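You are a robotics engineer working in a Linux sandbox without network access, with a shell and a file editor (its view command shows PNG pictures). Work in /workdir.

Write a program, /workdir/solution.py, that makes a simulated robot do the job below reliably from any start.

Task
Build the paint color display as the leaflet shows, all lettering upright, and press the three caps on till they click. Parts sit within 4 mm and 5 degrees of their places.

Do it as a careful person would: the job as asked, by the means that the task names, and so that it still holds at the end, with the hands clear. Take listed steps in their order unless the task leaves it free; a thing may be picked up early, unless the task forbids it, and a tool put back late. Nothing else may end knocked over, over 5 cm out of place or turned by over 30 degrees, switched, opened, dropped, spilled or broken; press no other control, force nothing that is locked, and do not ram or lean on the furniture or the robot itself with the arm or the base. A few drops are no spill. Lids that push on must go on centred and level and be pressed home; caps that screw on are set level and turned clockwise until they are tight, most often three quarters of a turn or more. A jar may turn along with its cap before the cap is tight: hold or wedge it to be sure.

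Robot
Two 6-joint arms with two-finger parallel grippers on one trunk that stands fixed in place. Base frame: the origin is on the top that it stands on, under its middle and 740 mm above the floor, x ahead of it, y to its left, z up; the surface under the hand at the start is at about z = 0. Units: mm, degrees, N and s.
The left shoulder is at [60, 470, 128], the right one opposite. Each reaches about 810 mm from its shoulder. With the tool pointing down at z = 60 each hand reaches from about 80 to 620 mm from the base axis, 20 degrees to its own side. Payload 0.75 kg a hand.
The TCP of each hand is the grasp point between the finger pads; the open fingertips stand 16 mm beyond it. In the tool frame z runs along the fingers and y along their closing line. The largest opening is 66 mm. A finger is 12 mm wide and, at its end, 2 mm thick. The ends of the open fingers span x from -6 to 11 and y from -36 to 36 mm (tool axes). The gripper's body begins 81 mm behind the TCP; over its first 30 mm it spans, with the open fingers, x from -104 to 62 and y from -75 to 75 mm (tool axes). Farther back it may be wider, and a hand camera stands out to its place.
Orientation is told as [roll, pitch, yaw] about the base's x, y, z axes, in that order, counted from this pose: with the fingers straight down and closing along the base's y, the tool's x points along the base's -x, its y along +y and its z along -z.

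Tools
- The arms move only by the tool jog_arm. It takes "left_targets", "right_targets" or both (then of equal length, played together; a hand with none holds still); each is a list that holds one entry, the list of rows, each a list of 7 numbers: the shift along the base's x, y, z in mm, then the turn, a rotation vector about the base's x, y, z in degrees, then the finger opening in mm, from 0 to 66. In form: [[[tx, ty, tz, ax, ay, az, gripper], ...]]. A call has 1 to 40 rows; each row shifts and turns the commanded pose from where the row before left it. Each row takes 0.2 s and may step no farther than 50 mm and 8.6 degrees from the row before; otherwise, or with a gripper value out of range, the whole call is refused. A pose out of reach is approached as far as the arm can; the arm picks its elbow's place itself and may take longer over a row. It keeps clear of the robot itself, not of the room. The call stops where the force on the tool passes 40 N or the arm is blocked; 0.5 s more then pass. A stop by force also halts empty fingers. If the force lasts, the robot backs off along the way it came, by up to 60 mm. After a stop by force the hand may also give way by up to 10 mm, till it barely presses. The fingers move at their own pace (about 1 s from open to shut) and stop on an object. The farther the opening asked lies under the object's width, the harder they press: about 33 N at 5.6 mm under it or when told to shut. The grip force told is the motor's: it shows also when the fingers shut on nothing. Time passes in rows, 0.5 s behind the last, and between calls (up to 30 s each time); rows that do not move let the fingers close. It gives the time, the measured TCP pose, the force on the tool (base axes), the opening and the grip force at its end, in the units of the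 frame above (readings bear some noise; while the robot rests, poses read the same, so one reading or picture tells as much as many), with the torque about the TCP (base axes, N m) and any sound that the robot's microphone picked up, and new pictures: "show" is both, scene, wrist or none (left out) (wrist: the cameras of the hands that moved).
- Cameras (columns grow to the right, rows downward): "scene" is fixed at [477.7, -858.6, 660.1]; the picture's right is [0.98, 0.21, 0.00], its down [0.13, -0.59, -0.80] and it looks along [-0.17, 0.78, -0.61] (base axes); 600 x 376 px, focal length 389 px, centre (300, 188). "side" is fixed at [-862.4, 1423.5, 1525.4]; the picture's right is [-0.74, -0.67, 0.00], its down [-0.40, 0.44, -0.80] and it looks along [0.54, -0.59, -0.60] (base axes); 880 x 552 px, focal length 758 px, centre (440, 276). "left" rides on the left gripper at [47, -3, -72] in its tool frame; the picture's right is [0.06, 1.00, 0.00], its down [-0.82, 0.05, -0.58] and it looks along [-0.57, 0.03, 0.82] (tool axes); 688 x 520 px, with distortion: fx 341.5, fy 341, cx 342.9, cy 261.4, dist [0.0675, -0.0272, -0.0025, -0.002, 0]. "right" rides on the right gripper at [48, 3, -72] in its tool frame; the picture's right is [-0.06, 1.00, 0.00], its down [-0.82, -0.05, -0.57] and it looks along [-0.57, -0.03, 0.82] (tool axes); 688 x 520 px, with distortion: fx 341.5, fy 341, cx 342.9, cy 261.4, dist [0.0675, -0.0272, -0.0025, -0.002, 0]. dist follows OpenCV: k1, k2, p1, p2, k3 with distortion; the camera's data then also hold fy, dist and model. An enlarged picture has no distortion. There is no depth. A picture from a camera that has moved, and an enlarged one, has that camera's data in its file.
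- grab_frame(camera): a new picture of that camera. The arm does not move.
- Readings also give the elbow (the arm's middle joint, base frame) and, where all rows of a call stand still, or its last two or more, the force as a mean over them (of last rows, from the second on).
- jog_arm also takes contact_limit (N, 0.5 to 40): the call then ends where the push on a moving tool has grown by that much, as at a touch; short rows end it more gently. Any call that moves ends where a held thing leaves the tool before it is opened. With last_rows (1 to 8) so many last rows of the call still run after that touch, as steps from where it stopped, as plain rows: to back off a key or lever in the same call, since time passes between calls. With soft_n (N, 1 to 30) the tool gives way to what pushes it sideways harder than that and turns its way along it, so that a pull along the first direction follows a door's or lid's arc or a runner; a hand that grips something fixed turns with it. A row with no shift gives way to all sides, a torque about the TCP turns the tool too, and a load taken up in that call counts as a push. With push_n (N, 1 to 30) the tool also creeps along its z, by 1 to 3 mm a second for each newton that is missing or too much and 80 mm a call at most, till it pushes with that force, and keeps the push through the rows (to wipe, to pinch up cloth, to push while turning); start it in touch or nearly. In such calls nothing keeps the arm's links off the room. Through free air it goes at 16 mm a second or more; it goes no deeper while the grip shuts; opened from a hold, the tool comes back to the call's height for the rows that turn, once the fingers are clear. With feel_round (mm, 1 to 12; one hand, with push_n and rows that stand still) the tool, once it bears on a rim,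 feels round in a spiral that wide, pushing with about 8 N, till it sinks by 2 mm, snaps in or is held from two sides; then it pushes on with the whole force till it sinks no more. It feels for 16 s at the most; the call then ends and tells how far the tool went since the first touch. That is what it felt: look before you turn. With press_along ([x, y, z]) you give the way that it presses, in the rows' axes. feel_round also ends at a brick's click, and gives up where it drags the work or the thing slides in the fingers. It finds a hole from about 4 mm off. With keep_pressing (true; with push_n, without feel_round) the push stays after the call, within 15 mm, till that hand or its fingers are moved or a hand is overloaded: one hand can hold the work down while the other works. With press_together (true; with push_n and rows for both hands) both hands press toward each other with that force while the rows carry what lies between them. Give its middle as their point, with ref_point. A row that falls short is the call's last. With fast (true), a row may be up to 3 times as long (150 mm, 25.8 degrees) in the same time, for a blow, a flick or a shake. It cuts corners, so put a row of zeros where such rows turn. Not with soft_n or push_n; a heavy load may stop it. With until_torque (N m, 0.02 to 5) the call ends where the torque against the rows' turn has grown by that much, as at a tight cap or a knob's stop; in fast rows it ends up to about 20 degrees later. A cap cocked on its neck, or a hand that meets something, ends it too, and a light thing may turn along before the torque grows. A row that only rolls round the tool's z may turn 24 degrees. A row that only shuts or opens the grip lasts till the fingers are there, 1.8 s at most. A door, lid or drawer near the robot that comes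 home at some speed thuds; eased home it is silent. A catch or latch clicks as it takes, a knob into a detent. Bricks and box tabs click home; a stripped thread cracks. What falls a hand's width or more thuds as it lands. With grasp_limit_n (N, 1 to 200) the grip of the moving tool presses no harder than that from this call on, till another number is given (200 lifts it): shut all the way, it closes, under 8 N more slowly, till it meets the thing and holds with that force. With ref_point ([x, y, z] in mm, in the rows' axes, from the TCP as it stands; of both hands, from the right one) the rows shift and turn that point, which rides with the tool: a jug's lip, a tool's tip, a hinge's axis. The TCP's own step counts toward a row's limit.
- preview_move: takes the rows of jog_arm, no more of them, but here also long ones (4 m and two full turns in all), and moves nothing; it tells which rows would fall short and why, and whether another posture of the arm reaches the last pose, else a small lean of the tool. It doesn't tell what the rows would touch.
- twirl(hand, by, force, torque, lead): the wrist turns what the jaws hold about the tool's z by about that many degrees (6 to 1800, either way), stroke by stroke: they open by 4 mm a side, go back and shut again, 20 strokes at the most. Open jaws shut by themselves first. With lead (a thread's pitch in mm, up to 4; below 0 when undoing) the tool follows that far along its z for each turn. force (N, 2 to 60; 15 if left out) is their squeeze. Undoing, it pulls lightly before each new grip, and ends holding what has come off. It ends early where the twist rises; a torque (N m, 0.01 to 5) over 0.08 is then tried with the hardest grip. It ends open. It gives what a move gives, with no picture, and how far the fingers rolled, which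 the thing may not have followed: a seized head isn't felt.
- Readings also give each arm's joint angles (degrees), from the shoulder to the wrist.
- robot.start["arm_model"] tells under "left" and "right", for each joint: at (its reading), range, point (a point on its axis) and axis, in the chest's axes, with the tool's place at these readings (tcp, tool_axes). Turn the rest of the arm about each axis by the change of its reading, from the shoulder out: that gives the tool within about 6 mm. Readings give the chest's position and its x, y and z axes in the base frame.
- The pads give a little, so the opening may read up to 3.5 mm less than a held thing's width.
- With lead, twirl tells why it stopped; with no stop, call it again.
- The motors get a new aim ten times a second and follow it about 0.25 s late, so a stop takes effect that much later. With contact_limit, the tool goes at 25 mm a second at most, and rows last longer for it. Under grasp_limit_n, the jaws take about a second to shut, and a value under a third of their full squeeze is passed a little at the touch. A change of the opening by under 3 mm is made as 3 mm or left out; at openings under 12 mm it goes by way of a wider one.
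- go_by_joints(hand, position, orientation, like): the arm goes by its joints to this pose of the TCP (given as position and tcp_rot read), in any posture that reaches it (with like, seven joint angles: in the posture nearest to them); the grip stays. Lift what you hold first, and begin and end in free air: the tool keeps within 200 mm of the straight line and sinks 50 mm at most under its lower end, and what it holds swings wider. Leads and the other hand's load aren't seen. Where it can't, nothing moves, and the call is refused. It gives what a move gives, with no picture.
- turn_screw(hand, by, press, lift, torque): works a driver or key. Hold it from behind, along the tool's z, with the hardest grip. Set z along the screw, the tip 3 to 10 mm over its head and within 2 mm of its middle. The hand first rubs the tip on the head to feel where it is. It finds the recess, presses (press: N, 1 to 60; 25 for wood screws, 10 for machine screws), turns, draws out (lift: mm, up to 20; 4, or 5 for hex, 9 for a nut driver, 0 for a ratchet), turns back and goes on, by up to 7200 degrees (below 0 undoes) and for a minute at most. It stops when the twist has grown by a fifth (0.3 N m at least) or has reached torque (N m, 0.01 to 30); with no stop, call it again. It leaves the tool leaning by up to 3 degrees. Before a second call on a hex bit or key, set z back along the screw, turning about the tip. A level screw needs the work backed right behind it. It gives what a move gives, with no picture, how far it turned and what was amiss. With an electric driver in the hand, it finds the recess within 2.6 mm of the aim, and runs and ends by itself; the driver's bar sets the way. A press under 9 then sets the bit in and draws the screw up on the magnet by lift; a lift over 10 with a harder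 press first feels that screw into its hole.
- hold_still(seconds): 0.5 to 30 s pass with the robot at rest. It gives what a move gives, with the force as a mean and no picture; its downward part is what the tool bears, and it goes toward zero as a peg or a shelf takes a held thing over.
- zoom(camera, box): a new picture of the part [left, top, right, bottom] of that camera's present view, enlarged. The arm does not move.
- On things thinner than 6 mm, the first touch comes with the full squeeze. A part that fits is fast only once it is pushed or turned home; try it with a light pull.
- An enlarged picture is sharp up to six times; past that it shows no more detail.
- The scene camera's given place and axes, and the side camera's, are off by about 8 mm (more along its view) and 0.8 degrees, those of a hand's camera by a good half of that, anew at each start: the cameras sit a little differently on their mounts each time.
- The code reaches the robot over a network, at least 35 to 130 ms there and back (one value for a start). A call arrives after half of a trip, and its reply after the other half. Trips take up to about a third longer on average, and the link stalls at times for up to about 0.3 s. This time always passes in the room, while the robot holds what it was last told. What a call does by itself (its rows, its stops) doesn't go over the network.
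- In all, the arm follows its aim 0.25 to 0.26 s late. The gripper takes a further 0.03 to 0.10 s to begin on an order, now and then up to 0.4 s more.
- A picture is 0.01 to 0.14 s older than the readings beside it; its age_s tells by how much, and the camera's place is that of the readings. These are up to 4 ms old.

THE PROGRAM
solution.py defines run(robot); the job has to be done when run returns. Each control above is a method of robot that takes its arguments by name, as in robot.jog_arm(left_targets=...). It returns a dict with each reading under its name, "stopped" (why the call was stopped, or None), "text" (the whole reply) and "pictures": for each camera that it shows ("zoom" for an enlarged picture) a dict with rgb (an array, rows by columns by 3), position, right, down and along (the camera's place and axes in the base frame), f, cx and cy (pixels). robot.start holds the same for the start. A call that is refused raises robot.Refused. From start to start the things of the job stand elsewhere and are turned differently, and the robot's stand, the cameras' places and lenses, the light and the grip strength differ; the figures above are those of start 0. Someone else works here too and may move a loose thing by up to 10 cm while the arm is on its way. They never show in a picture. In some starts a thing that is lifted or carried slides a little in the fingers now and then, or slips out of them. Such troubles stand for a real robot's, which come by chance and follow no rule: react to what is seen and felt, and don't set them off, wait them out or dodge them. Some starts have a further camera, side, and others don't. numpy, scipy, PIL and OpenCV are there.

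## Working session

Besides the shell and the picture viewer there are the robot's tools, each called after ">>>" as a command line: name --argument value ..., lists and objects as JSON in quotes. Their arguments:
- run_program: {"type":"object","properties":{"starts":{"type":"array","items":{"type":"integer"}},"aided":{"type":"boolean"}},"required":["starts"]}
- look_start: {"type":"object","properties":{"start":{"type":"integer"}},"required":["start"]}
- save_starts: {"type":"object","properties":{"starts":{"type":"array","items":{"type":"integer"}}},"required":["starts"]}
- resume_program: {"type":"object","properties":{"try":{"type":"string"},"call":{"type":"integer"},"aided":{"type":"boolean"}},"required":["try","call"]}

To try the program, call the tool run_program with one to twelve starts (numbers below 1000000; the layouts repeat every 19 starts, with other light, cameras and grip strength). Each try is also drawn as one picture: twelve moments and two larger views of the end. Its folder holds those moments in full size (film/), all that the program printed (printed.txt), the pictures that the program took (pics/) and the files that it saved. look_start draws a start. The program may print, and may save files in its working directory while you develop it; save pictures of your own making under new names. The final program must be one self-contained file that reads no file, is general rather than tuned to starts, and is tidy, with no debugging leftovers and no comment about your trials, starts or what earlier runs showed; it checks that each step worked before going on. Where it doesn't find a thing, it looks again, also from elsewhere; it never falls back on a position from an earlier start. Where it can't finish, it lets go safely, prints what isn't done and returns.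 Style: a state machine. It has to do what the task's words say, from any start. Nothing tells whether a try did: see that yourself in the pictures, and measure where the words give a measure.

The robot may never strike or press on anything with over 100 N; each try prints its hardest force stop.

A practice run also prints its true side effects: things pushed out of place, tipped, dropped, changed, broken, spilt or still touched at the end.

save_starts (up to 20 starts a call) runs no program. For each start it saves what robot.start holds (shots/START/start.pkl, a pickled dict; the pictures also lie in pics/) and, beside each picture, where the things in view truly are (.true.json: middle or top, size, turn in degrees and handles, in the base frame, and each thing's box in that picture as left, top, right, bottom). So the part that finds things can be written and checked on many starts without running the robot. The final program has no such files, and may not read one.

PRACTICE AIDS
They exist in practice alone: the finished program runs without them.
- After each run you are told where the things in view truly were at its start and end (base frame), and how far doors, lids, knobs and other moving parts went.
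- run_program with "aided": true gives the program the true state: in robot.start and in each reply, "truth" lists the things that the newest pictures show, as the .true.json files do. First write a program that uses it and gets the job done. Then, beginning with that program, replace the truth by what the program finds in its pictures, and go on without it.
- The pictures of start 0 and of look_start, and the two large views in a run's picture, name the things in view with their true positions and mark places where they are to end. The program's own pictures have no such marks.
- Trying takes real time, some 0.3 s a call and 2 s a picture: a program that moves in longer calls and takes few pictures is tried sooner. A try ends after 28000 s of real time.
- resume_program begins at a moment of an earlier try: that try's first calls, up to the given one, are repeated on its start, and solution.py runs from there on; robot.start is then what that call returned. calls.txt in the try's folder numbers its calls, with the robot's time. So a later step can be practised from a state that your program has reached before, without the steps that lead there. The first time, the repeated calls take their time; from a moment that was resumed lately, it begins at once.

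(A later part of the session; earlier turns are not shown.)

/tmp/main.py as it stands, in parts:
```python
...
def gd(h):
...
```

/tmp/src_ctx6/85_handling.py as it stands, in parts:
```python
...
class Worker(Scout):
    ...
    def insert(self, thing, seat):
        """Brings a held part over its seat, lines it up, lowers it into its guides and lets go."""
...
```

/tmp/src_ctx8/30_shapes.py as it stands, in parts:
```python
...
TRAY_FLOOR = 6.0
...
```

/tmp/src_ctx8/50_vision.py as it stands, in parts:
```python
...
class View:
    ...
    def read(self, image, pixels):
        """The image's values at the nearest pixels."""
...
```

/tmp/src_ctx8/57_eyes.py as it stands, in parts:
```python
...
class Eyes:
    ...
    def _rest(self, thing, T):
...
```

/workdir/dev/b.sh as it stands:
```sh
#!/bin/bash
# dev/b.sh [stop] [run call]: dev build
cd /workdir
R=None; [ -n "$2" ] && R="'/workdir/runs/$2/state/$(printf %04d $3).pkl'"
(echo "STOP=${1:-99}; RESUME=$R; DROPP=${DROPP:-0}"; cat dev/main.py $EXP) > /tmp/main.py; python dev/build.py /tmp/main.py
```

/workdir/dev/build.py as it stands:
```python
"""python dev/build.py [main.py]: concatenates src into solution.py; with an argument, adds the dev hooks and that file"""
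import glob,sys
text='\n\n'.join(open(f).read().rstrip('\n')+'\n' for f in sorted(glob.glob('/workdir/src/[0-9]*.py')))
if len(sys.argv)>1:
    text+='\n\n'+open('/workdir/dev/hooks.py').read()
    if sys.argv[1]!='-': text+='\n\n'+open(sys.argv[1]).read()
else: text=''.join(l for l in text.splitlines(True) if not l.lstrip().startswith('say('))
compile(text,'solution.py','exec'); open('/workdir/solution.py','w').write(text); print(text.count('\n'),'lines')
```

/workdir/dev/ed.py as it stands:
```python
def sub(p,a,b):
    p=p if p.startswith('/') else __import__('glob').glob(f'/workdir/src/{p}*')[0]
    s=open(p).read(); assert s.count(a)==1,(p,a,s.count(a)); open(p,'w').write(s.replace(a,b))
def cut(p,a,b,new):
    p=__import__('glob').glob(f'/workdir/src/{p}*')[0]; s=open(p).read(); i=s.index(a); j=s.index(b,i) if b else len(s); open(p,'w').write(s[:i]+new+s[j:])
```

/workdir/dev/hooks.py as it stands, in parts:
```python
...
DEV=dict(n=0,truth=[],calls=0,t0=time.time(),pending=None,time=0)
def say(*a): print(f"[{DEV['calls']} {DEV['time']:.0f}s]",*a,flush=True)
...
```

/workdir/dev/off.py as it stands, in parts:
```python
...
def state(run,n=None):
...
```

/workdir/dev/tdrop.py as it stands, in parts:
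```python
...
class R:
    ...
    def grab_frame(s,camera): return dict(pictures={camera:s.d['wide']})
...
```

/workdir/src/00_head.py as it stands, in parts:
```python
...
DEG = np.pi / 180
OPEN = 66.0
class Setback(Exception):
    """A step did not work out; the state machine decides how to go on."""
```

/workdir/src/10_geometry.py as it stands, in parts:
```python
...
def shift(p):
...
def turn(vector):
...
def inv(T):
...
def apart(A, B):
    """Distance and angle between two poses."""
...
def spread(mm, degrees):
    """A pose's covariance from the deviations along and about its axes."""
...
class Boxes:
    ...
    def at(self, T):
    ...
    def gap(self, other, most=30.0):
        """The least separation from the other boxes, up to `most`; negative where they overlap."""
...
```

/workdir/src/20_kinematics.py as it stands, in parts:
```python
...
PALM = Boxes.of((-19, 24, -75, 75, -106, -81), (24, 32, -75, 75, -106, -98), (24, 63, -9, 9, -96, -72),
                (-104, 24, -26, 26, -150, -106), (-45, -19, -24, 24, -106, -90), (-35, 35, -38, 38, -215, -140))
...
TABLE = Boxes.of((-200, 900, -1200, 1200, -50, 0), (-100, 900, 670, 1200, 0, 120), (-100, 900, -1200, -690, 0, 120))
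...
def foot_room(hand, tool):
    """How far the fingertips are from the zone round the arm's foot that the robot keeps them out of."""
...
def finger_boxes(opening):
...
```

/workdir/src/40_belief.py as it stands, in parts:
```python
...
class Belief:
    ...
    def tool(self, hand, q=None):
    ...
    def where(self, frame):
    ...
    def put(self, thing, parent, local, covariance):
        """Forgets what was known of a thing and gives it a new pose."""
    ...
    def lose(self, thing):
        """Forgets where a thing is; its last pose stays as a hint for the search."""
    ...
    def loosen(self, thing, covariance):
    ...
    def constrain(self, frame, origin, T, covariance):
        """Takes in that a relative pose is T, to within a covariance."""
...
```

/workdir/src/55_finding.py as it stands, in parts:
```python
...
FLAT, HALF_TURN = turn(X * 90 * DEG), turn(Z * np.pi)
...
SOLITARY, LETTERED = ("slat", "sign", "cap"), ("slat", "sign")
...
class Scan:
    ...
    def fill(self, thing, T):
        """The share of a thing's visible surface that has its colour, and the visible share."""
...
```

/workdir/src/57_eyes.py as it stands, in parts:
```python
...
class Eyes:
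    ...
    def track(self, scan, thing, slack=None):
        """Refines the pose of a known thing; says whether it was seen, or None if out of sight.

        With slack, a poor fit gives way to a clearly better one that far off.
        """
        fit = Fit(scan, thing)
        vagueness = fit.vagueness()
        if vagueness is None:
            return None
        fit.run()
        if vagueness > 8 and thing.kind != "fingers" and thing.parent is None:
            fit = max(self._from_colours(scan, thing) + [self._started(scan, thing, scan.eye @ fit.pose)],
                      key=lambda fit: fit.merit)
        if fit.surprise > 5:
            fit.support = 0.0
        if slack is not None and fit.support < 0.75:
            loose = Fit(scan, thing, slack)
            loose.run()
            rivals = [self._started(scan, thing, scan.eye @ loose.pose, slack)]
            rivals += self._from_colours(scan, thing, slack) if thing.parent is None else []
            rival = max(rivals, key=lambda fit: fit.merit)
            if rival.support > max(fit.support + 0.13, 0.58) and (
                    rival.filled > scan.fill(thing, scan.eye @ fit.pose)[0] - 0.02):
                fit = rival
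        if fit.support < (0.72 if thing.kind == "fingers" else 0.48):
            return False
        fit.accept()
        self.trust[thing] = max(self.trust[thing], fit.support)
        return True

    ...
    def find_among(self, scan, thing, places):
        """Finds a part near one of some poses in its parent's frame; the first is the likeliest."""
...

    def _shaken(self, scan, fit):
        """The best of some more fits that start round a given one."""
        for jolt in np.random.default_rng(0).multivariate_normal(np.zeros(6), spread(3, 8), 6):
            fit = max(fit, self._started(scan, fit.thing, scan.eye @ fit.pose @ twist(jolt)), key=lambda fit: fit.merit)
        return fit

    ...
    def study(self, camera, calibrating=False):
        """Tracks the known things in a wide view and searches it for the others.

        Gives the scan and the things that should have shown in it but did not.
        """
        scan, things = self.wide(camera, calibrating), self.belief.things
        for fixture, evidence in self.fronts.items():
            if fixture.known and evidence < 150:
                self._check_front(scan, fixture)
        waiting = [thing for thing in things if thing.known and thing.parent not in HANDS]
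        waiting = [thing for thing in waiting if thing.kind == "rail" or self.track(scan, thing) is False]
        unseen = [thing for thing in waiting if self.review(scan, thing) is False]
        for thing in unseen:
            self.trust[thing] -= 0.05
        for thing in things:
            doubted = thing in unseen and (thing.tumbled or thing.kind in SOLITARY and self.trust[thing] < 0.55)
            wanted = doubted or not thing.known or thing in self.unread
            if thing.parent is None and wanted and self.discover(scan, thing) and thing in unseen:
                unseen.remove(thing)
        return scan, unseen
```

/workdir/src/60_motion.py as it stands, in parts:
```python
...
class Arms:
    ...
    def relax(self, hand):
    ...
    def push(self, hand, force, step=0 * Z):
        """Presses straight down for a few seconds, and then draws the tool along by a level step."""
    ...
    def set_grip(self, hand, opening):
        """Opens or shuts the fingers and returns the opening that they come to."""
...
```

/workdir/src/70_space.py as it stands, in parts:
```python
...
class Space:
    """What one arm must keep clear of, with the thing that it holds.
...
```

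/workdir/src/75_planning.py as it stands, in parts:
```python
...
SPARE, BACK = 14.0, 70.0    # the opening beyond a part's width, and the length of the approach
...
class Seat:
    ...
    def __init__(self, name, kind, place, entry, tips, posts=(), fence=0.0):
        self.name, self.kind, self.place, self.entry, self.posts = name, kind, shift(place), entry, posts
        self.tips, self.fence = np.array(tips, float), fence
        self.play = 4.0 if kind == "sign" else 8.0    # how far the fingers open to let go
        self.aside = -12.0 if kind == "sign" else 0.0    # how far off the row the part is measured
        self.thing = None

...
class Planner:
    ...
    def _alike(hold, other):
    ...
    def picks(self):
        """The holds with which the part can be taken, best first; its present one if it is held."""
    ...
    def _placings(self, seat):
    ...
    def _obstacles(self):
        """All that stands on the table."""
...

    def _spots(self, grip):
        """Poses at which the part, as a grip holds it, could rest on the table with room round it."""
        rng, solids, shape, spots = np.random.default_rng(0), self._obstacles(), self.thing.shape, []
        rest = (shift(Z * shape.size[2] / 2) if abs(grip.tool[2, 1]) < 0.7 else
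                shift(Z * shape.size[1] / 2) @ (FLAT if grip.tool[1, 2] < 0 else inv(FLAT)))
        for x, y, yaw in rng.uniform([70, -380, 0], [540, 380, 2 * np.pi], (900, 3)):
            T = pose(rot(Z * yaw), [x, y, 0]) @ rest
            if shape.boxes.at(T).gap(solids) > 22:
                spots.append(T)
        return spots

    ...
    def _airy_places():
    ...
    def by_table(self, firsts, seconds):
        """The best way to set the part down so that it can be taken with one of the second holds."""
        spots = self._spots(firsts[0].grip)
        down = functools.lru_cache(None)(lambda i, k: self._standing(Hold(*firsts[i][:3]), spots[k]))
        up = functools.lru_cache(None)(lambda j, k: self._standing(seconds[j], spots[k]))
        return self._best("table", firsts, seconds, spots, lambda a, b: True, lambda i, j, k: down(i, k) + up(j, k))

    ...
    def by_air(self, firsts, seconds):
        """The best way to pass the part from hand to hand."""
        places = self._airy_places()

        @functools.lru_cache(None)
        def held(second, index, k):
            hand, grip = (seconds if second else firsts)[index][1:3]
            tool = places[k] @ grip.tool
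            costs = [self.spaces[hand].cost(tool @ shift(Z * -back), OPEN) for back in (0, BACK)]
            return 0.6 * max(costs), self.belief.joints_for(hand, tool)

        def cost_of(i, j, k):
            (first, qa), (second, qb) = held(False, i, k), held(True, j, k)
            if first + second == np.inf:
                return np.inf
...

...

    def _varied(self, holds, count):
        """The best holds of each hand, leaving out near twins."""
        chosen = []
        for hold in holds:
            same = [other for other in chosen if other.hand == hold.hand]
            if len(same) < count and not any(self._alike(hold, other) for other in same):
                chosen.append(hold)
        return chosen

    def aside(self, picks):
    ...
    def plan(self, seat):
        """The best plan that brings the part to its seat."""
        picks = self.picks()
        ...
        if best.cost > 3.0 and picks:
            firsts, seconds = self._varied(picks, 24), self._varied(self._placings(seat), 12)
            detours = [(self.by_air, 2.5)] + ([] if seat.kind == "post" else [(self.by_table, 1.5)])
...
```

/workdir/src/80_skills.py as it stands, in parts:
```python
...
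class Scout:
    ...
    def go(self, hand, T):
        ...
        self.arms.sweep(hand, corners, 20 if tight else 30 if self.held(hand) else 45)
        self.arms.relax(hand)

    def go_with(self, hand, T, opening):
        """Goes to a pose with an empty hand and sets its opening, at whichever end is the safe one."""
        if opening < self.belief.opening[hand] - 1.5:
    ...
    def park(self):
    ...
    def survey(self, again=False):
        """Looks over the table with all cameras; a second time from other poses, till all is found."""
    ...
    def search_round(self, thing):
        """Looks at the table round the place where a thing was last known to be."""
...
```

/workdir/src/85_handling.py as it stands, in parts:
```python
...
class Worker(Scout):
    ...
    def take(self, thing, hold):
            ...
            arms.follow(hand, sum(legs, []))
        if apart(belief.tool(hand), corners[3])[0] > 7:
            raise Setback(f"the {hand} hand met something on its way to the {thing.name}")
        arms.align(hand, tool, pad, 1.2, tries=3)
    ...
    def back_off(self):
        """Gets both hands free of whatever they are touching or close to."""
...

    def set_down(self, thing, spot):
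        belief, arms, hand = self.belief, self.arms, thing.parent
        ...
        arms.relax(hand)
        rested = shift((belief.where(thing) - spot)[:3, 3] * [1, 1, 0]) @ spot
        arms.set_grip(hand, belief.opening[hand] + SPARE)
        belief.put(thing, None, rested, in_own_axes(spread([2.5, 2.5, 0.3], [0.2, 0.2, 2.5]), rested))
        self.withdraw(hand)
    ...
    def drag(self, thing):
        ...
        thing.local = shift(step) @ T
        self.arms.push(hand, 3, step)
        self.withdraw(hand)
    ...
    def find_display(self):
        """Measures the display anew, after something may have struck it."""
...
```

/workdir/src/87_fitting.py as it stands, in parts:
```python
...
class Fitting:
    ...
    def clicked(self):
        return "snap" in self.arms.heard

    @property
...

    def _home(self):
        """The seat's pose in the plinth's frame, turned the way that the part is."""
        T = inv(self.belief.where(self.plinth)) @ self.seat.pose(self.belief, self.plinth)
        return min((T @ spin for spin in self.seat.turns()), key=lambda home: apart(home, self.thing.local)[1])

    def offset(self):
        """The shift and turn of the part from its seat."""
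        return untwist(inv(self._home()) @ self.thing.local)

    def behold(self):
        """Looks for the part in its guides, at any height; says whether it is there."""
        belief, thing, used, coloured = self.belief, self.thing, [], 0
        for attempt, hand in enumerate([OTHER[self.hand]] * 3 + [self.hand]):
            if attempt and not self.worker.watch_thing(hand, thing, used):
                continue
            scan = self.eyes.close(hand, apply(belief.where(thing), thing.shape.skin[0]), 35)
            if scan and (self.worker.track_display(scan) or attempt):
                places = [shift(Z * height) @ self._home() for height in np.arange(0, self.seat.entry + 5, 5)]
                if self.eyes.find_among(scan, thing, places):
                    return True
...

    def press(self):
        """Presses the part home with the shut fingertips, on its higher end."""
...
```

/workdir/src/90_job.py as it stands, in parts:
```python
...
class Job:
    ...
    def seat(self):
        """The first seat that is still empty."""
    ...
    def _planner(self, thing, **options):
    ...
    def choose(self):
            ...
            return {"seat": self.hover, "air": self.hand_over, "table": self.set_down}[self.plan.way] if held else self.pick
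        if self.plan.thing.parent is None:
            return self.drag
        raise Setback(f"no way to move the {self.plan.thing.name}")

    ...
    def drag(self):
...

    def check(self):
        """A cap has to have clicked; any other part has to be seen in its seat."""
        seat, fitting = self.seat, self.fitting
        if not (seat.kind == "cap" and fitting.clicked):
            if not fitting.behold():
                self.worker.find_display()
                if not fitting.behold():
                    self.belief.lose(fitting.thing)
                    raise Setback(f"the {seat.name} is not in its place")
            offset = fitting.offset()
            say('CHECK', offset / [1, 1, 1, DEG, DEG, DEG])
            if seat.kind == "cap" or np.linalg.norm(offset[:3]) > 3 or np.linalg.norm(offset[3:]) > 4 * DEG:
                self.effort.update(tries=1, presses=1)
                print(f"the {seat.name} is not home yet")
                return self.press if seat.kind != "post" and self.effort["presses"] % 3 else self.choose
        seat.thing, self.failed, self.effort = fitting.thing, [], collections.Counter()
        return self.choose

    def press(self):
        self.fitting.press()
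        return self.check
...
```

```bash
cd /workdir; grep -n "TRAY_FLOOR\|TRAY_SLOTS" src/*; sed -n '/def put/,/^$/p;/def constrain/,/^$/p;/def lose/,/^$/p;/def thing_boxes/,/^$/p' src/40_belief.py
python - <<'E'
exec(open('/workdir/dev/ed.py').read())
sub('57','''        if vagueness > 8 and thing.kind != "fingers" and thing.parent is None:
''','''        if vagueness > 8 and thing.kind != "fingers" and thing.parent is None and not (
                fit.support > 0.75 and scan.fill(thing, scan.eye @ fit.pose)[0] > 0.2):
''')
sub('57','''    def _shaken(self''','''    def _slot(self, thing):
        """Takes in that a slat which stands in the tray stands in one of its slots."""
        tray = self.belief.where(next(other for other in self.belief.things if other.kind == "tray"))
        slots = [tray @ shift([x, y, TRAY_FLOOR + 8]) @ turn(axis * np.pi)
                 for x, y in TRAY_SLOTS for axis in (0 * X, X, Y, Z)]
        T = min(slots, key=lambda slot: np.dot(apart(slot, thing.local), [1, 100]))
        far, turned = apart(T, thing.local)
        if 3 < far < 30 and turned < 10 * DEG:
            self.belief.put(thing, None, T, spread([1.5, 1.5, 0.5], [1.0, 0.5, 1.0]))

    def _shaken(self''')
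sub('57','''                unseen.remove(thing)
        return scan, unseen''','''                unseen.remove(thing)
            if thing.kind == "slat" and thing.known and thing.parent is None and not thing.tumbled:
                self._slot(thing)
        return scan, unseen''')
# wide release
sub('85','''    def set_down(self, thing, spot):''','''    def release(self, hand, least):
        """Opens the fingers by at least so many mm, and wider where there is room for them."""
        belief, space = self.belief, Space(self.belief, hand, [self.held(hand)])
        openings = np.minimum(belief.opening[hand] + 1.5 + np.linspace(28, least, 5), OPEN)
        rooms = [min(finger_boxes(opening).at(belief.tool(hand)).gap(space.solids), 12) for opening in openings]
        self.arms.relax(hand)
        self.arms.set_grip(hand, next(opening for opening, room in zip(openings, rooms) if room > rooms[-1] - 0.7))

    def set_down(self, thing, spot):''')
sub('85','''        arms.relax(hand)
        rested = shift((belief.where(thing) - spot)[:3, 3] * [1, 1, 0]) @ spot
        arms.set_grip(hand, belief.opening[hand] + SPARE)
''','''        rested = shift((belief.where(thing) - spot)[:3, 3] * [1, 1, 0]) @ spot
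        self.release(hand, SPARE)
''')
sub('87','''        arms.relax(hand)
        arms.set_grip(hand, belief.opening[hand] + 1.5 + seat.play)
''','''        self.worker.release(hand, seat.play)
''')
sub('75','''# how far the fingers open to let go''','''# how far the fingers have to open to let go''')
sub('85','''        if apart(belief.tool(hand), corners[3])[0] > 7:
''','''        short = (inv(belief.tool(hand)) @ corners[3])[:3, 3]
        if short[2] > 7 or np.linalg.norm(short) > 13:
''')
# planning
sub('75','''        """The best holds of each hand, leaving out near twins."""
        chosen = []
        for hold in holds:
            same = [other for other in chosen if other.hand == hold.hand]
            if len(same) < count and not any(self._alike(hold, other) for other in same):
                chosen.append(hold)
        return chosen
''','''        """The best holds of each hand; near twins only as far as there are too few others."""
        chosen = []
        for twins, hold in itertools.product((False, True), holds):
            same = [other for other in chosen if other.hand == hold.hand]
            if len(same) < count and not any(hold is other if twins else self._alike(hold, other) for other in same):
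                chosen.append(hold)
        return chosen
''')
sub('75','''    def _spots(self, grip):
        """Poses at which the part, as a grip holds it, could rest on the table with room round it."""
        rng, solids, shape, spots = np.random.default_rng(0), self._obstacles(), self.thing.shape, []
        rest = (shift(Z * shape.size[2] / 2) if abs(grip.tool[2, 1]) < 0.7 else
                shift(Z * shape.size[1] / 2) @ (FLAT if grip.tool[1, 2] < 0 else inv(FLAT)))
        for''','''    def _rest(self, grip):
        """The way in which the part comes to rest when it is put down with a grip."""
        size = self.thing.shape.size
        return (shift(Z * size[2] / 2) if abs(grip.tool[2, 1]) < 0.7 else
                shift(Z * size[1] / 2) @ (FLAT if grip.tool[1, 2] < 0 else inv(FLAT)))

    def _spots(self, rest):
        """Poses at which the part could rest on the table with room round it."""
        rng, solids, shape, spots = np.random.default_rng(0), self._obstacles(), self.thing.shape, []
        for''')
sub('75','''        spots = self._spots(firsts[0].grip)
''','''        rest = self._rest(firsts[0].grip)
        spots = self._spots(rest)
        seconds = self._varied([hold for hold in seconds if PALM.at(rest @ hold.grip.tool).gap(TABLE) > 5], 12)
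''')
sub('75','''        places = self._airy_places()
''','''        places, seconds = self._airy_places(), self._varied(seconds, 12)
''')
sub('75','''self._varied(picks, 24), self._varied(self._placings(seat), 12)''','''self._varied(picks, 24), self._placings(seat)''')
sub('90','''        if self.plan.thing.parent is None:
            return self.drag
''','''        if not held and self._planner(self.plan.thing).picks():
            self.effort["tries"] += 2
            self.strays.insert(0, self.plan.thing)
            return self.choose
        if self.plan.thing.parent is None:
            return self.drag
''')
sub('85','self.arms.push(hand, 3, step)','self.arms.push(hand, DRAGF, step)')
E
cat > /tmp/t1.py <<'E'
exec(open('/workdir/dev/off.py').read())
job=state('038_start91',708); b=job.belief; sign=[t for t in b.things if t.kind=='sign'][0]; seat=job.seat
t=time.time(); p=job._planner(sign).plan(seat); print(p.cost,gd(p.first),p.way,gd(p.second),time.time()-t)
job=state('038_start84',328); b=job.belief; o=[t for t in b.things if t.name=='blue'][0]
t=time.time(); p=job._planner(o).plan(job.seat); print(p.cost,gd(p.first),p.way,gd(p.second),time.time()-t, foot_room('left',b.where(o)@p.first.grip.tool@p.first.skew))
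E
python /tmp/t1.py
```

```text
src/30_shapes.py:110:TRAY_SLOTS = [(108.0 * i, 42.0 * j) for i in (-0.5, 0.5) for j in (-1.5, -0.5, 0.5, 1.5)]
src/30_shapes.py:111:TRAY_FLOOR = 6.0
src/30_shapes.py:134:    for x, y in TRAY_SLOTS:
    def put(self, thing, parent, local, covariance):
        """Forgets what was known of a thing and gives it a new pose."""
        self.P[thing.index] = self.P[:, thing.index] = 0
        self.P[thing.index, thing.index] = covariance
        thing.parent, thing.local, thing.known = parent, local, True
        thing.tumbled &= parent is None

    def lose(self, thing):
        """Forgets where a thing is; its last pose stays as a hint for the search."""
        thing.parent, thing.local, thing.known, thing.tumbled = None, self.where(thing), False, True

    def constrain(self, frame, origin, T, covariance):
        """Takes in that a relative pose is T, to within a covariance."""
        expected, prior = self.relative(frame, origin)[0], self.doubt(frame, origin)
        x = prior @ np.linalg.solve(prior + covariance, untwist(inv(expected) @ T))
        self.correct(frame, origin, expected @ twist(x), np.linalg.inv(covariance))

    def thing_boxes(self, without=()):
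        return Boxes.join(thing.shape.boxes.at(self.where(thing))
                          for thing in self.things if thing.known and thing not in without)

state 0708.pkl
3.7566725826513334 Rx0p15 table Rx55p60 2.8755502700805664
state 0328.pkl
3.2191970035790947 Lx20p36 seat  6.198795795440674 11.114971502795811
```

```bash
cd /workdir; python - <<'E'
exec(open('/workdir/dev/ed.py').read())
cut('57','    def _slot(self, thing):','    def _shaken','''    def _slot(self, thing):
        """Takes in that a slat which stands in the tray stands in one of its slots."""
        tray = next(other for other in self.belief.things if other.kind == "tray")
        T = inv(tray.local) @ thing.local
        slots = [shift([x, y, TRAY_FLOOR + 8]) @ turn(axis * np.pi) for x, y in TRAY_SLOTS for axis in (0 * X, X, Y, Z)]
        slot = min(slots, key=lambda slot: np.dot(apart(slot, T), [1, 100]))
        far, turned = apart(slot, T)
        if tray.known and 2.5 < far < 30 and turned < 10 * DEG:
            self.belief.loosen(thing, spread(30, 10))
            self.belief.constrain(thing, tray, slot, spread([1.2, 0.7, 0.5], [1.0, 0.3, 0.6]))

''')
cut('90','    def check(self):','    def press(self)','''    def check(self):
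        """The part has to be seen in its seat, and a cap has to have clicked."""
        seat, fitting = self.seat, self.fitting
        if not fitting.behold():
            self.worker.find_display()
            if not fitting.behold():
                if fitting.clicked:
                    print("the display has come apart")
                    return self.let_go
                self.belief.lose(fitting.thing)
                raise Setback(f"the {seat.name} is not in its place")
        say('CHECK', fitting.offset() / [1, 1, 1, DEG, DEG, DEG])
        if not fitting.home:
            self.effort.update(tries=1, presses=1)
            print(f"the {seat.name} is not home yet")
            return self.press if seat.kind != "post" and self.effort["presses"] % 3 else self.choose
        seat.thing, self.failed, self.effort = fitting.thing, [], collections.Counter()
        return self.choose

''')
sub('87','''        return "snap" in self.arms.heard
''','''        return self.seat.kind == "cap" and "snap" in self.arms.heard

    @property
    def home(self):
        far, turned = np.linalg.norm(self.offset().reshape(2, 3), axis=1)
        return self.clicked if self.seat.kind == "cap" else far < 3 and turned < 4 * DEG
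''')
sub('87','''    def _home(self):''','''    def _place(self):''')
s=open('/workdir/src/87_fitting.py').read().replace('self._home()','self._place()').replace('lambda home: apart(home, self.thing.local)','lambda place: apart(place, self.thing.local)'); open('/workdir/src/87_fitting.py','w').write(s)
sub('87','''        """Looks for the part in its guides, at any height; says whether it is there."""
        belief, thing, used, coloured = self.belief, self.thing, [], 0
''','''        """Looks for the part in its guides, at any height; says whether it is there.

        For a cap that has clicked it is enough that the rail under it is seen in its place.
        """
        belief, thing, used, coloured = self.belief, self.thing, [], 0
        rail = next(seat.thing for seat in self.worker.seats if seat.kind == "rail")
''')
sub('87','''                if self.eyes.find_among(scan, thing, places):''','''                if self.clicked and self.eyes.track(scan, rail) or self.eyes.find_among(scan, thing, places):''')
E
cat > /tmp/exp.py <<'E'
DRAGF=8
def experiment(job):
    global DRAGF
    w=job.worker; b=job.belief; job.survey()
    def tr(thing):
        job.robot.grab_frame(camera='scene'); p=b.where(thing)[:3,3]; key={'sign':'sign','cap':'cap'}.get(thing.kind,thing.name)
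        t=min([t for t in DEV['truth'] if key in t['name']],key=lambda t:np.linalg.norm(t['centre']-p),default=None); return t and (t['centre'],t['yaw'],t.get('tilt'))
    for thing in [t for t in w.parts if t.known and t.kind in LETTERED and abs(t.local[2,2])<.5]:
      for DRAGF in (8,14,5,8):
        try:
            say('BEFORE',DRAGF,thing.name,np.round(b.where(thing)[:3,3]),tr(thing)); w.drag(thing); say('AIM',np.round(b.where(thing)[:3,3])); w.search_round(thing); say('AFTER',thing.known,np.round(b.where(thing)[:3,3]),tr(thing))
        except Setback as e: print(e); w.back_off()
    w.park()
E
EXP=/tmp/exp.py dev/b.sh
```

```text
2757 lines
```

>>> run_program --starts '[53,91,92,35]' --aided true

```text
start 53: the program ran to its end; ended at 293 s after 160 calls; force stops 0; side effects: none; picture: runs/040_start53/film.png
truly, at the start (base frame, mm): display plinth middle [216.0, -173.0, 17.0], turned -66.0 degrees; title sign middle [476.0, -85.0, 16.0], turned 65.0 degrees; top rail middle [181.0, 108.0, 6.0], turned 84.0 degrees; grooved post middle [430.0, -225.0, 93.0], turned -94.0 degrees; grooved post middle [426.0, -291.0, 93.0], turned -94.0 degrees; grooved post middle [422.0, -357.0, 93.0], turned -94.0 degrees; red sample slat middle [376.0, 135.0, 5.0], turned 175.0 degrees; orange sample slat middle [179.0, 337.0, 16.0], turned -16.0 degrees; yellow sample slat middle [274.0, 144.0, 16.0], turned 129.0 degrees; white sample slat middle [374.0, 450.0, 16.0], turned -40.0 degrees; black sample slat middle [484.0, 191.0, 16.0], turned 179.0 degrees; blue sample slat middle [394.0, 68.0, 16.0], turned 106.0 degrees; green sample slat middle [473.0, 371.0, 16.0], turned -85.0 degrees; pink sample slat middle [269.0, 35.0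, 16.0], turned -67.0 degrees; china post cap middle [286.0, -398.0, 12.0], turned 179.0 degrees; china post cap middle [185.0, -367.0, 12.0], turned -122.0 degrees
truly, at the end (base frame, mm): display plinth middle [216.0, -173.0, 17.0], turned -66.0 degrees; title sign middle [476.0, -85.0, 16.0], turned 65.0 degrees; top rail middle [181.0, 108.0, 6.0], turned 84.0 degrees; grooved post middle [430.0, -225.0, 93.0], turned -94.0 degrees; grooved post middle [426.0, -291.0, 93.0], turned -94.0 degrees; grooved post middle [422.0, -357.0, 93.0], turned -94.0 degrees; red sample slat middle [483.0, 65.0, 5.0], turned 174.0 degrees; orange sample slat middle [179.0, 337.0, 16.0], turned -16.0 degrees; yellow sample slat middle [274.0, 144.0, 16.0], turned 129.0 degrees; white sample slat middle [374.0, 450.0, 16.0], turned -40.0 degrees; black sample slat middle [484.0, 191.0, 16.0], turned 179.0 degrees; blue sample slat middle [396.0, 57.0, 16.0], turned 106.0 degrees; green sample slat middle [473.0, 371.0, 16.0], turned -85.0 degrees; pink sample slat middle [269.0, 35.0, 16.0], turned -67.0 degrees; china post cap middle [286.0, -398.0, 12.0], turned 179.0 degrees; china post cap middle [185.0, -367.0, 12.0], turned -122.0 degrees

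start 91: the program ran to its end; ended at 288 s after 161 calls; force stops 0; side effects: none; picture: runs/040_start91/film.png
truly, at the start (base frame, mm): display plinth middle [216.0, -173.0, 17.0], turned -66.0 degrees; title sign middle [476.0, -85.0, 16.0], turned 65.0 degrees; top rail middle [181.0, 108.0, 6.0], turned 84.0 degrees; grooved post middle [430.0, -225.0, 93.0], turned -94.0 degrees; grooved post middle [426.0, -291.0, 93.0], turned -94.0 degrees; grooved post middle [422.0, -357.0, 93.0], turned -94.0 degrees; red sample slat middle [376.0, 135.0, 5.0], turned 175.0 degrees; orange sample slat middle [179.0, 337.0, 16.0], turned -16.0 degrees; yellow sample slat middle [274.0, 144.0, 16.0], turned 129.0 degrees; white sample slat middle [374.0, 450.0, 16.0], turned -40.0 degrees; black sample slat middle [484.0, 191.0, 16.0], turned 179.0 degrees; blue sample slat middle [394.0, 68.0, 16.0], turned 106.0 degrees; green sample slat middle [473.0, 371.0, 16.0], turned -85.0 degrees; pink sample slat middle [269.0, 35.0, 16.0], turned -67.0 degrees; china post cap middle [286.0, -398.0, 12.0], turned 179.0 degrees; china post cap middle [185.0, -367.0, 12.0], turned -122.0 degrees
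truly, at the end (base frame, mm): display plinth middle [216.0, -173.0, 17.0], turned -66.0 degrees; title sign middle [476.0, -85.0, 16.0], turned 65.0 degrees; top rail middle [181.0, 108.0, 6.0], turned 84.0 degrees; grooved post middle [430.0, -225.0, 93.0], turned -94.0 degrees; grooved post middle [426.0, -291.0, 93.0], turned -94.0 degrees; grooved post middle [422.0, -357.0, 93.0], turned -94.0 degrees; red sample slat middle [420.0, 125.0, 5.0], turned 172.0 degrees; orange sample slat middle [179.0, 337.0, 16.0], turned -16.0 degrees; yellow sample slat middle [274.0, 144.0, 16.0], turned 129.0 degrees; white sample slat middle [374.0, 450.0, 16.0], turned -40.0 degrees; black sample slat middle [484.0, 191.0, 16.0], turned 179.0 degrees; blue sample slat middle [394.0, 68.0, 16.0], turned 106.0 degrees; green sample slat middle [473.0, 371.0, 16.0], turned -85.0 degrees; pink sample slat middle [269.0, 35.0, 16.0], turned -67.0 degrees; china post cap middle [286.0, -398.0, 12.0], turned 179.0 degrees; china post cap middle [185.0, -367.0, 12.0], turned -122.0 degrees

start 92: the program ran to its end; ended at 333 s after 169 calls; force stops 0; side effects: none; picture: runs/040_start92/film.png
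truly, at the start (base frame, mm): display plinth middle [349.0, -6.0, 17.0], turned -76.0 degrees; title sign middle [189.0, -26.0, 4.0], turned -102.0 degrees; top rail middle [177.0, 71.0, 6.0], turned -122.0 degrees; grooved post middle [327.0, -207.0, 93.0], turned -84.0 degrees; grooved post middle [334.0, -273.0, 93.0], turned -84.0 degrees; grooved post middle [340.0, -339.0, 93.0], turned -84.0 degrees; red sample slat middle [284.0, 266.0, 22.0], turned -90.0 degrees; orange sample slat middle [326.0, 374.0, 22.0], turned -90.0 degrees; yellow sample slat middle [471.0, 310.0, 16.0], turned 37.0 degrees; white sample slat middle [294.0, 493.0, 16.0], turned -42.0 degrees; black sample slat middle [505.0, 404.0, 16.0], turned 149.0 degrees; blue sample slat middle [467.0, 86.0, 16.0], turned -101.0 degrees; green sample slat middle [173.0, 341.0, 16.0], turned 51.0 degrees; pink sample slat middle [72.0, 217.0, 16.0], turned 159.0 degrees; china post cap middle [181.0, -236.0, 12.0], turned -26.0 degrees; china post cap middle [329.0, -466.0, 12.0], turned -47.0 degrees
truly, at the end (base frame, mm): display plinth middle [349.0, -6.0, 17.0], turned -76.0 degrees; title sign middle [196.0, -42.0, 4.0], turned -102.0 degrees; top rail middle [177.0, 71.0, 6.0], turned -122.0 degrees; grooved post middle [327.0, -207.0, 93.0], turned -84.0 degrees; grooved post middle [334.0, -273.0, 93.0], turned -84.0 degrees; grooved post middle [340.0, -339.0, 93.0], turned -84.0 degrees; red sample slat middle [284.0, 266.0, 22.0], turned -90.0 degrees; orange sample slat middle [326.0, 374.0, 22.0], turned -90.0 degrees; yellow sample slat middle [471.0, 310.0, 16.0], turned 37.0 degrees; white sample slat middle [294.0, 493.0, 16.0], turned -42.0 degrees; black sample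 slat middle [505.0, 404.0, 16.0], turned 149.0 degrees; blue sample slat middle [467.0, 86.0, 16.0], turned -101.0 degrees; green sample slat middle [173.0, 341.0, 16.0], turned 51.0 degrees; pink sample slat middle [72.0, 217.0, 16.0], turned 159.0 degrees; china post cap middle [181.0, -236.0, 12.0], turned -26.0 degrees; china post cap middle [329.0, -466.0, 12.0], turned -47.0 degrees

start 35: the program ran to its end; ended at 310 s after 162 calls; force stops 0; side effects: none; picture: runs/040_start35/film.png
truly, at the start (base frame, mm): display plinth middle [349.0, -6.0, 17.0], turned -76.0 degrees; title sign middle [189.0, -26.0, 4.0], turned -102.0 degrees; top rail middle [177.0, 71.0, 6.0], turned -122.0 degrees; grooved post middle [327.0, -207.0, 93.0], turned -84.0 degrees; grooved post middle [334.0, -273.0, 93.0], turned -84.0 degrees; grooved post middle [340.0, -339.0, 93.0], turned -84.0 degrees; red sample slat middle [284.0, 266.0, 22.0], turned -90.0 degrees; orange sample slat middle [326.0, 374.0, 22.0], turned -90.0 degrees; yellow sample slat middle [471.0, 310.0, 16.0], turned 37.0 degrees; white sample slat middle [294.0, 493.0, 16.0], turned -42.0 degrees; black sample slat middle [505.0, 404.0, 16.0], turned 149.0 degrees; blue sample slat middle [467.0, 86.0, 16.0], turned -101.0 degrees; green sample slat middle [173.0, 341.0, 16.0], turned 51.0 degrees; pink sample slat middle [72.0, 217.0, 16.0], turned 159.0 degrees; china post cap middle [181.0, -236.0, 12.0], turned -26.0 degrees; china post cap middle [329.0, -466.0, 12.0], turned -47.0 degrees
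truly, at the end (base frame, mm): display plinth middle [349.0, -6.0, 17.0], turned -76.0 degrees; title sign middle [196.0, -41.0, 4.0], turned -104.0 degrees; top rail middle [177.0, 71.0, 6.0], turned -122.0 degrees; grooved post middle [327.0, -207.0, 93.0], turned -84.0 degrees; grooved post middle [334.0, -273.0, 93.0], turned -84.0 degrees; grooved post middle [340.0, -339.0, 93.0], turned -84.0 degrees; red sample slat middle [284.0, 266.0, 22.0], turned -90.0 degrees; orange sample slat middle [326.0, 374.0, 22.0], turned -90.0 degrees; yellow sample slat middle [471.0, 310.0, 16.0], turned 37.0 degrees; white sample slat middle [294.0, 493.0, 16.0], turned -42.0 degrees; black sample slat middle [505.0, 404.0, 16.0], turned 149.0 degrees; blue sample slat middle [467.0, 86.0, 16.0], turned -101.0 degrees; green sample slat middle [173.0, 341.0, 16.0], turned 51.0 degrees; pink sample slat middle [72.0, 217.0, 16.0], turned 159.0 degrees; china post cap middle [181.0, -236.0, 12.0], turned -26.0 degrees; china post cap middle [329.0, -466.0, 12.0], turned -47.0 degrees
```

```bash
cd /workdir; ls; ls runs | tail -8; grep -E 'BEFORE|AIM|AFTER' runs/040_start*/printed.txt | cut -c1-220; cat /tmp/exp.py; cat dev/b.sh
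```

```text
dev
pics
runs
shots
solution.py
src
start0
038_start92
038_start93
038_start94
039_start0
040_start35
040_start53
040_start91
040_start92
runs/040_start35/printed.txt:[76 120s] BEFORE 8 sign [191. -25.   5.] ([189.0, -26.0, 4.0], -102.0, 90)
runs/040_start35/printed.txt:[90 153s] AIM [205. -74.   4.]
runs/040_start35/printed.txt:[97 160s] AFTER True [195. -32.   3.] ([192.0, -33.0, 4.0], -102.0, 90)
runs/040_start35/printed.txt:[98 160s] BEFORE 14 sign [195. -32.   3.] ([192.0, -33.0, 4.0], -102.0, 90)
runs/040_start35/printed.txt:[112 200s] AIM [216. -53.   4.]
runs/040_start35/printed.txt:[117 208s] AFTER True [196. -35.   5.] ([193.0, -35.0, 4.0], -104.0, 90)
runs/040_start35/printed.txt:[118 208s] BEFORE 5 sign [196. -35.   5.] ([193.0, -35.0, 4.0], -104.0, 90)
runs/040_start35/printed.txt:[133 254s] AIM [211. -61.   4.]
runs/040_start35/printed.txt:[140 261s] AFTER True [198. -37.   3.] ([195.0, -38.0, 4.0], -104.0, 90)
runs/040_start35/printed.txt:[141 261s] BEFORE 8 sign [198. -37.   3.] ([195.0, -38.0, 4.0], -104.0, 90)
runs/040_start35/printed.txt:[153 292s] AIM [205. -66.   4.]
runs/040_start35/printed.txt:[160 298s] AFTER True [199. -41.   2.] ([196.0, -41.0, 4.0], -104.0, 90)
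runs/040_start53/printed.txt:[76 118s] BEFORE 8 red [378. 136.   5.] ([376.0, 135.0, 5.0], 175.0, 90)
runs/040_start53/printed.txt:[88 150s] AIM [484. 108.   5.]
runs/040_start53/printed.txt:[95 157s] AFTER True [479. 101.   5.] ([477.0, 99.0, 5.0], 174.0, 90)
runs/040_start53/printed.txt:[96 157s] BEFORE 14 red [479. 101.   5.] ([477.0, 99.0, 5.0], 174.0, 90)
runs/040_start53/printed.txt:[108 191s] AIM [479.  72.   5.]
runs/040_start53/printed.txt:[115 198s] AFTER True [485.  72.   4.] ([484.0, 71.0, 5.0], 174.0, 90)
runs/040_start53/printed.txt:[116 198s] BEFORE 5 red [485.  72.   4.] ([484.0, 71.0, 5.0], 174.0, 90)
runs/040_start53/printed.txt:[129 230s] AIM [470.  98.   5.]
runs/040_start53/printed.txt:[136 237s] AFTER True [471.  94.   4.] ([469.0, 92.0, 5.0], 174.0, 90)
runs/040_start53/printed.txt:[137 237s] BEFORE 8 red [471.  94.   4.] ([469.0, 92.0, 5.0], 174.0, 90)
runs/040_start53/printed.txt:[149 269s] AIM [478.  65.   5.]
runs/040_start53/printed.txt:[156 277s] AFTER True [485.  65.   3.] ([483.0, 65.0, 5.0], 174.0, 90)
runs/040_start91/printed.txt:[74 115s] BEFORE 8 red [377. 136.   5.] ([376.0, 135.0, 5.0], 175.0, 90)
runs/040_start91/printed.txt:[86 142s] AIM [408. 136.   5.]
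runs/040_start91/printed.txt:[93 149s] AFTER True [384. 135.   5.] ([382.0, 134.0, 5.0], 175.0, 90)
runs/040_start91/printed.txt:[94 149s] BEFORE 14 red [384. 135.   5.] ([382.0, 134.0, 5.0], 175.0, 90)
runs/040_start91/printed.txt:[107 183s] AIM [413. 135.   5.]
runs/040_start91/printed.txt:[114 190s] AFTER True [390. 134.   5.] ([388.0, 133.0, 5.0], 175.0, 90)
runs/040_start91/printed.txt:[115 190s] BEFORE 5 red [390. 134.   5.] ([388.0, 133.0, 5.0], 175.0, 90)
runs/040_start91/printed.txt:[130 228s] AIM [462. 114.   5.]
runs/040_start91/printed.txt:[137 234s] AFTER True [406. 131.   7.] ([404.0, 130.0, 5.0], 172.0, 90)
runs/040_start91/printed.txt:[138 234s] BEFORE 8 red [406. 131.   7.] ([404.0, 130.0, 5.0], 172.0, 90)
runs/040_start91/printed.txt:[150 267s] AIM [479. 111.   5.]
runs/040_start91/printed.txt:[157 274s] AFTER True [422. 127.   3.] ([420.0, 125.0, 5.0], 172.0, 90)
runs/040_start92/printed.txt:[76 113s] BEFORE 8 sign [192. -25.   5.] ([189.0, -26.0, 4.0], -102.0, 90)
runs/040_start92/printed.txt:[88 142s] AIM [206. -74.   4.]
runs/040_start92/printed.txt:[95 148s] AFTER True [195. -33.   4.] ([191.0, -34.0, 4.0], -102.0, 90)
runs/040_start92/printed.txt:[96 148s] BEFORE 14 sign [195. -33.   4.] ([191.0, -34.0, 4.0], -102.0, 90)
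runs/040_start92/printed.txt:[110 188s] AIM [216. -55.   4.]
runs/040_start92/printed.txt:[120 202s] AFTER True [194. -34.   5.] ([190.0, -35.0, 4.0], -102.0, 90)
runs/040_start92/printed.txt:[121 202s] BEFORE 5 sign [194. -34.   5.] ([190.0, -35.0, 4.0], -102.0, 90)
runs/040_start92/printed.txt:[135 241s] AIM [215. -55.   4.]
runs/040_start92/printed.txt:[141 256s] AFTER True [196. -40.   3.] ([194.0, -39.0, 4.0], -102.0, 90)
runs/040_start92/printed.txt:[142 256s] BEFORE 8 sign [196. -40.   3.] ([194.0, -39.0, 4.0], -102.0, 90)
runs/040_start92/printed.txt:[158 312s] AIM [210. -64.   5.]
runs/040_start92/printed.txt:[165 318s] AFTER True [200. -42.   3.] ([196.0, -42.0, 4.0], -102.0, 90)
DRAGF=8
def experiment(job):
    global DRAGF
    w=job.worker; b=job.belief; job.survey()
    def tr(thing):
        job.robot.grab_frame(camera='scene'); p=b.where(thing)[:3,3]; key={'sign':'sign','cap':'cap'}.get(thing.kind,thing.name)
        t=min([t for t in DEV['truth'] if key in t['name']],key=lambda t:np.linalg.norm(t['centre']-p),default=None); return t and (t['centre'],t['yaw'],t.get('tilt'))
    for thing in [t for t in w.parts if t.known and t.kind in LETTERED and abs(t.local[2,2])<.5]:
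      for DRAGF in (8,14,5,8):
        try:
            say('BEFORE',DRAGF,thing.name,np.round(b.where(thing)[:3,3]),tr(thing)); w.drag(thing); say('AIM',np.round(b.where(thing)[:3,3])); w.search_round(thing); say('AFTER',thing.known,np.round(b.where(thing)[:3,3]),tr(thing))
        except Setback as e: print(e); w.back_off()
    w.park()
#!/bin/bash
# dev/b.sh [stop] [run call]: dev build
cd /workdir
R=None; [ -n "$2" ] && R="'/workdir/runs/$2/state/$(printf %04d $3).pkl'"
(echo "STOP=${1:-99}; RESUME=$R; DROPP=${DROPP:-0}"; cat dev/main.py $EXP) > /tmp/main.py; python dev/build.py /tmp/main.py
```

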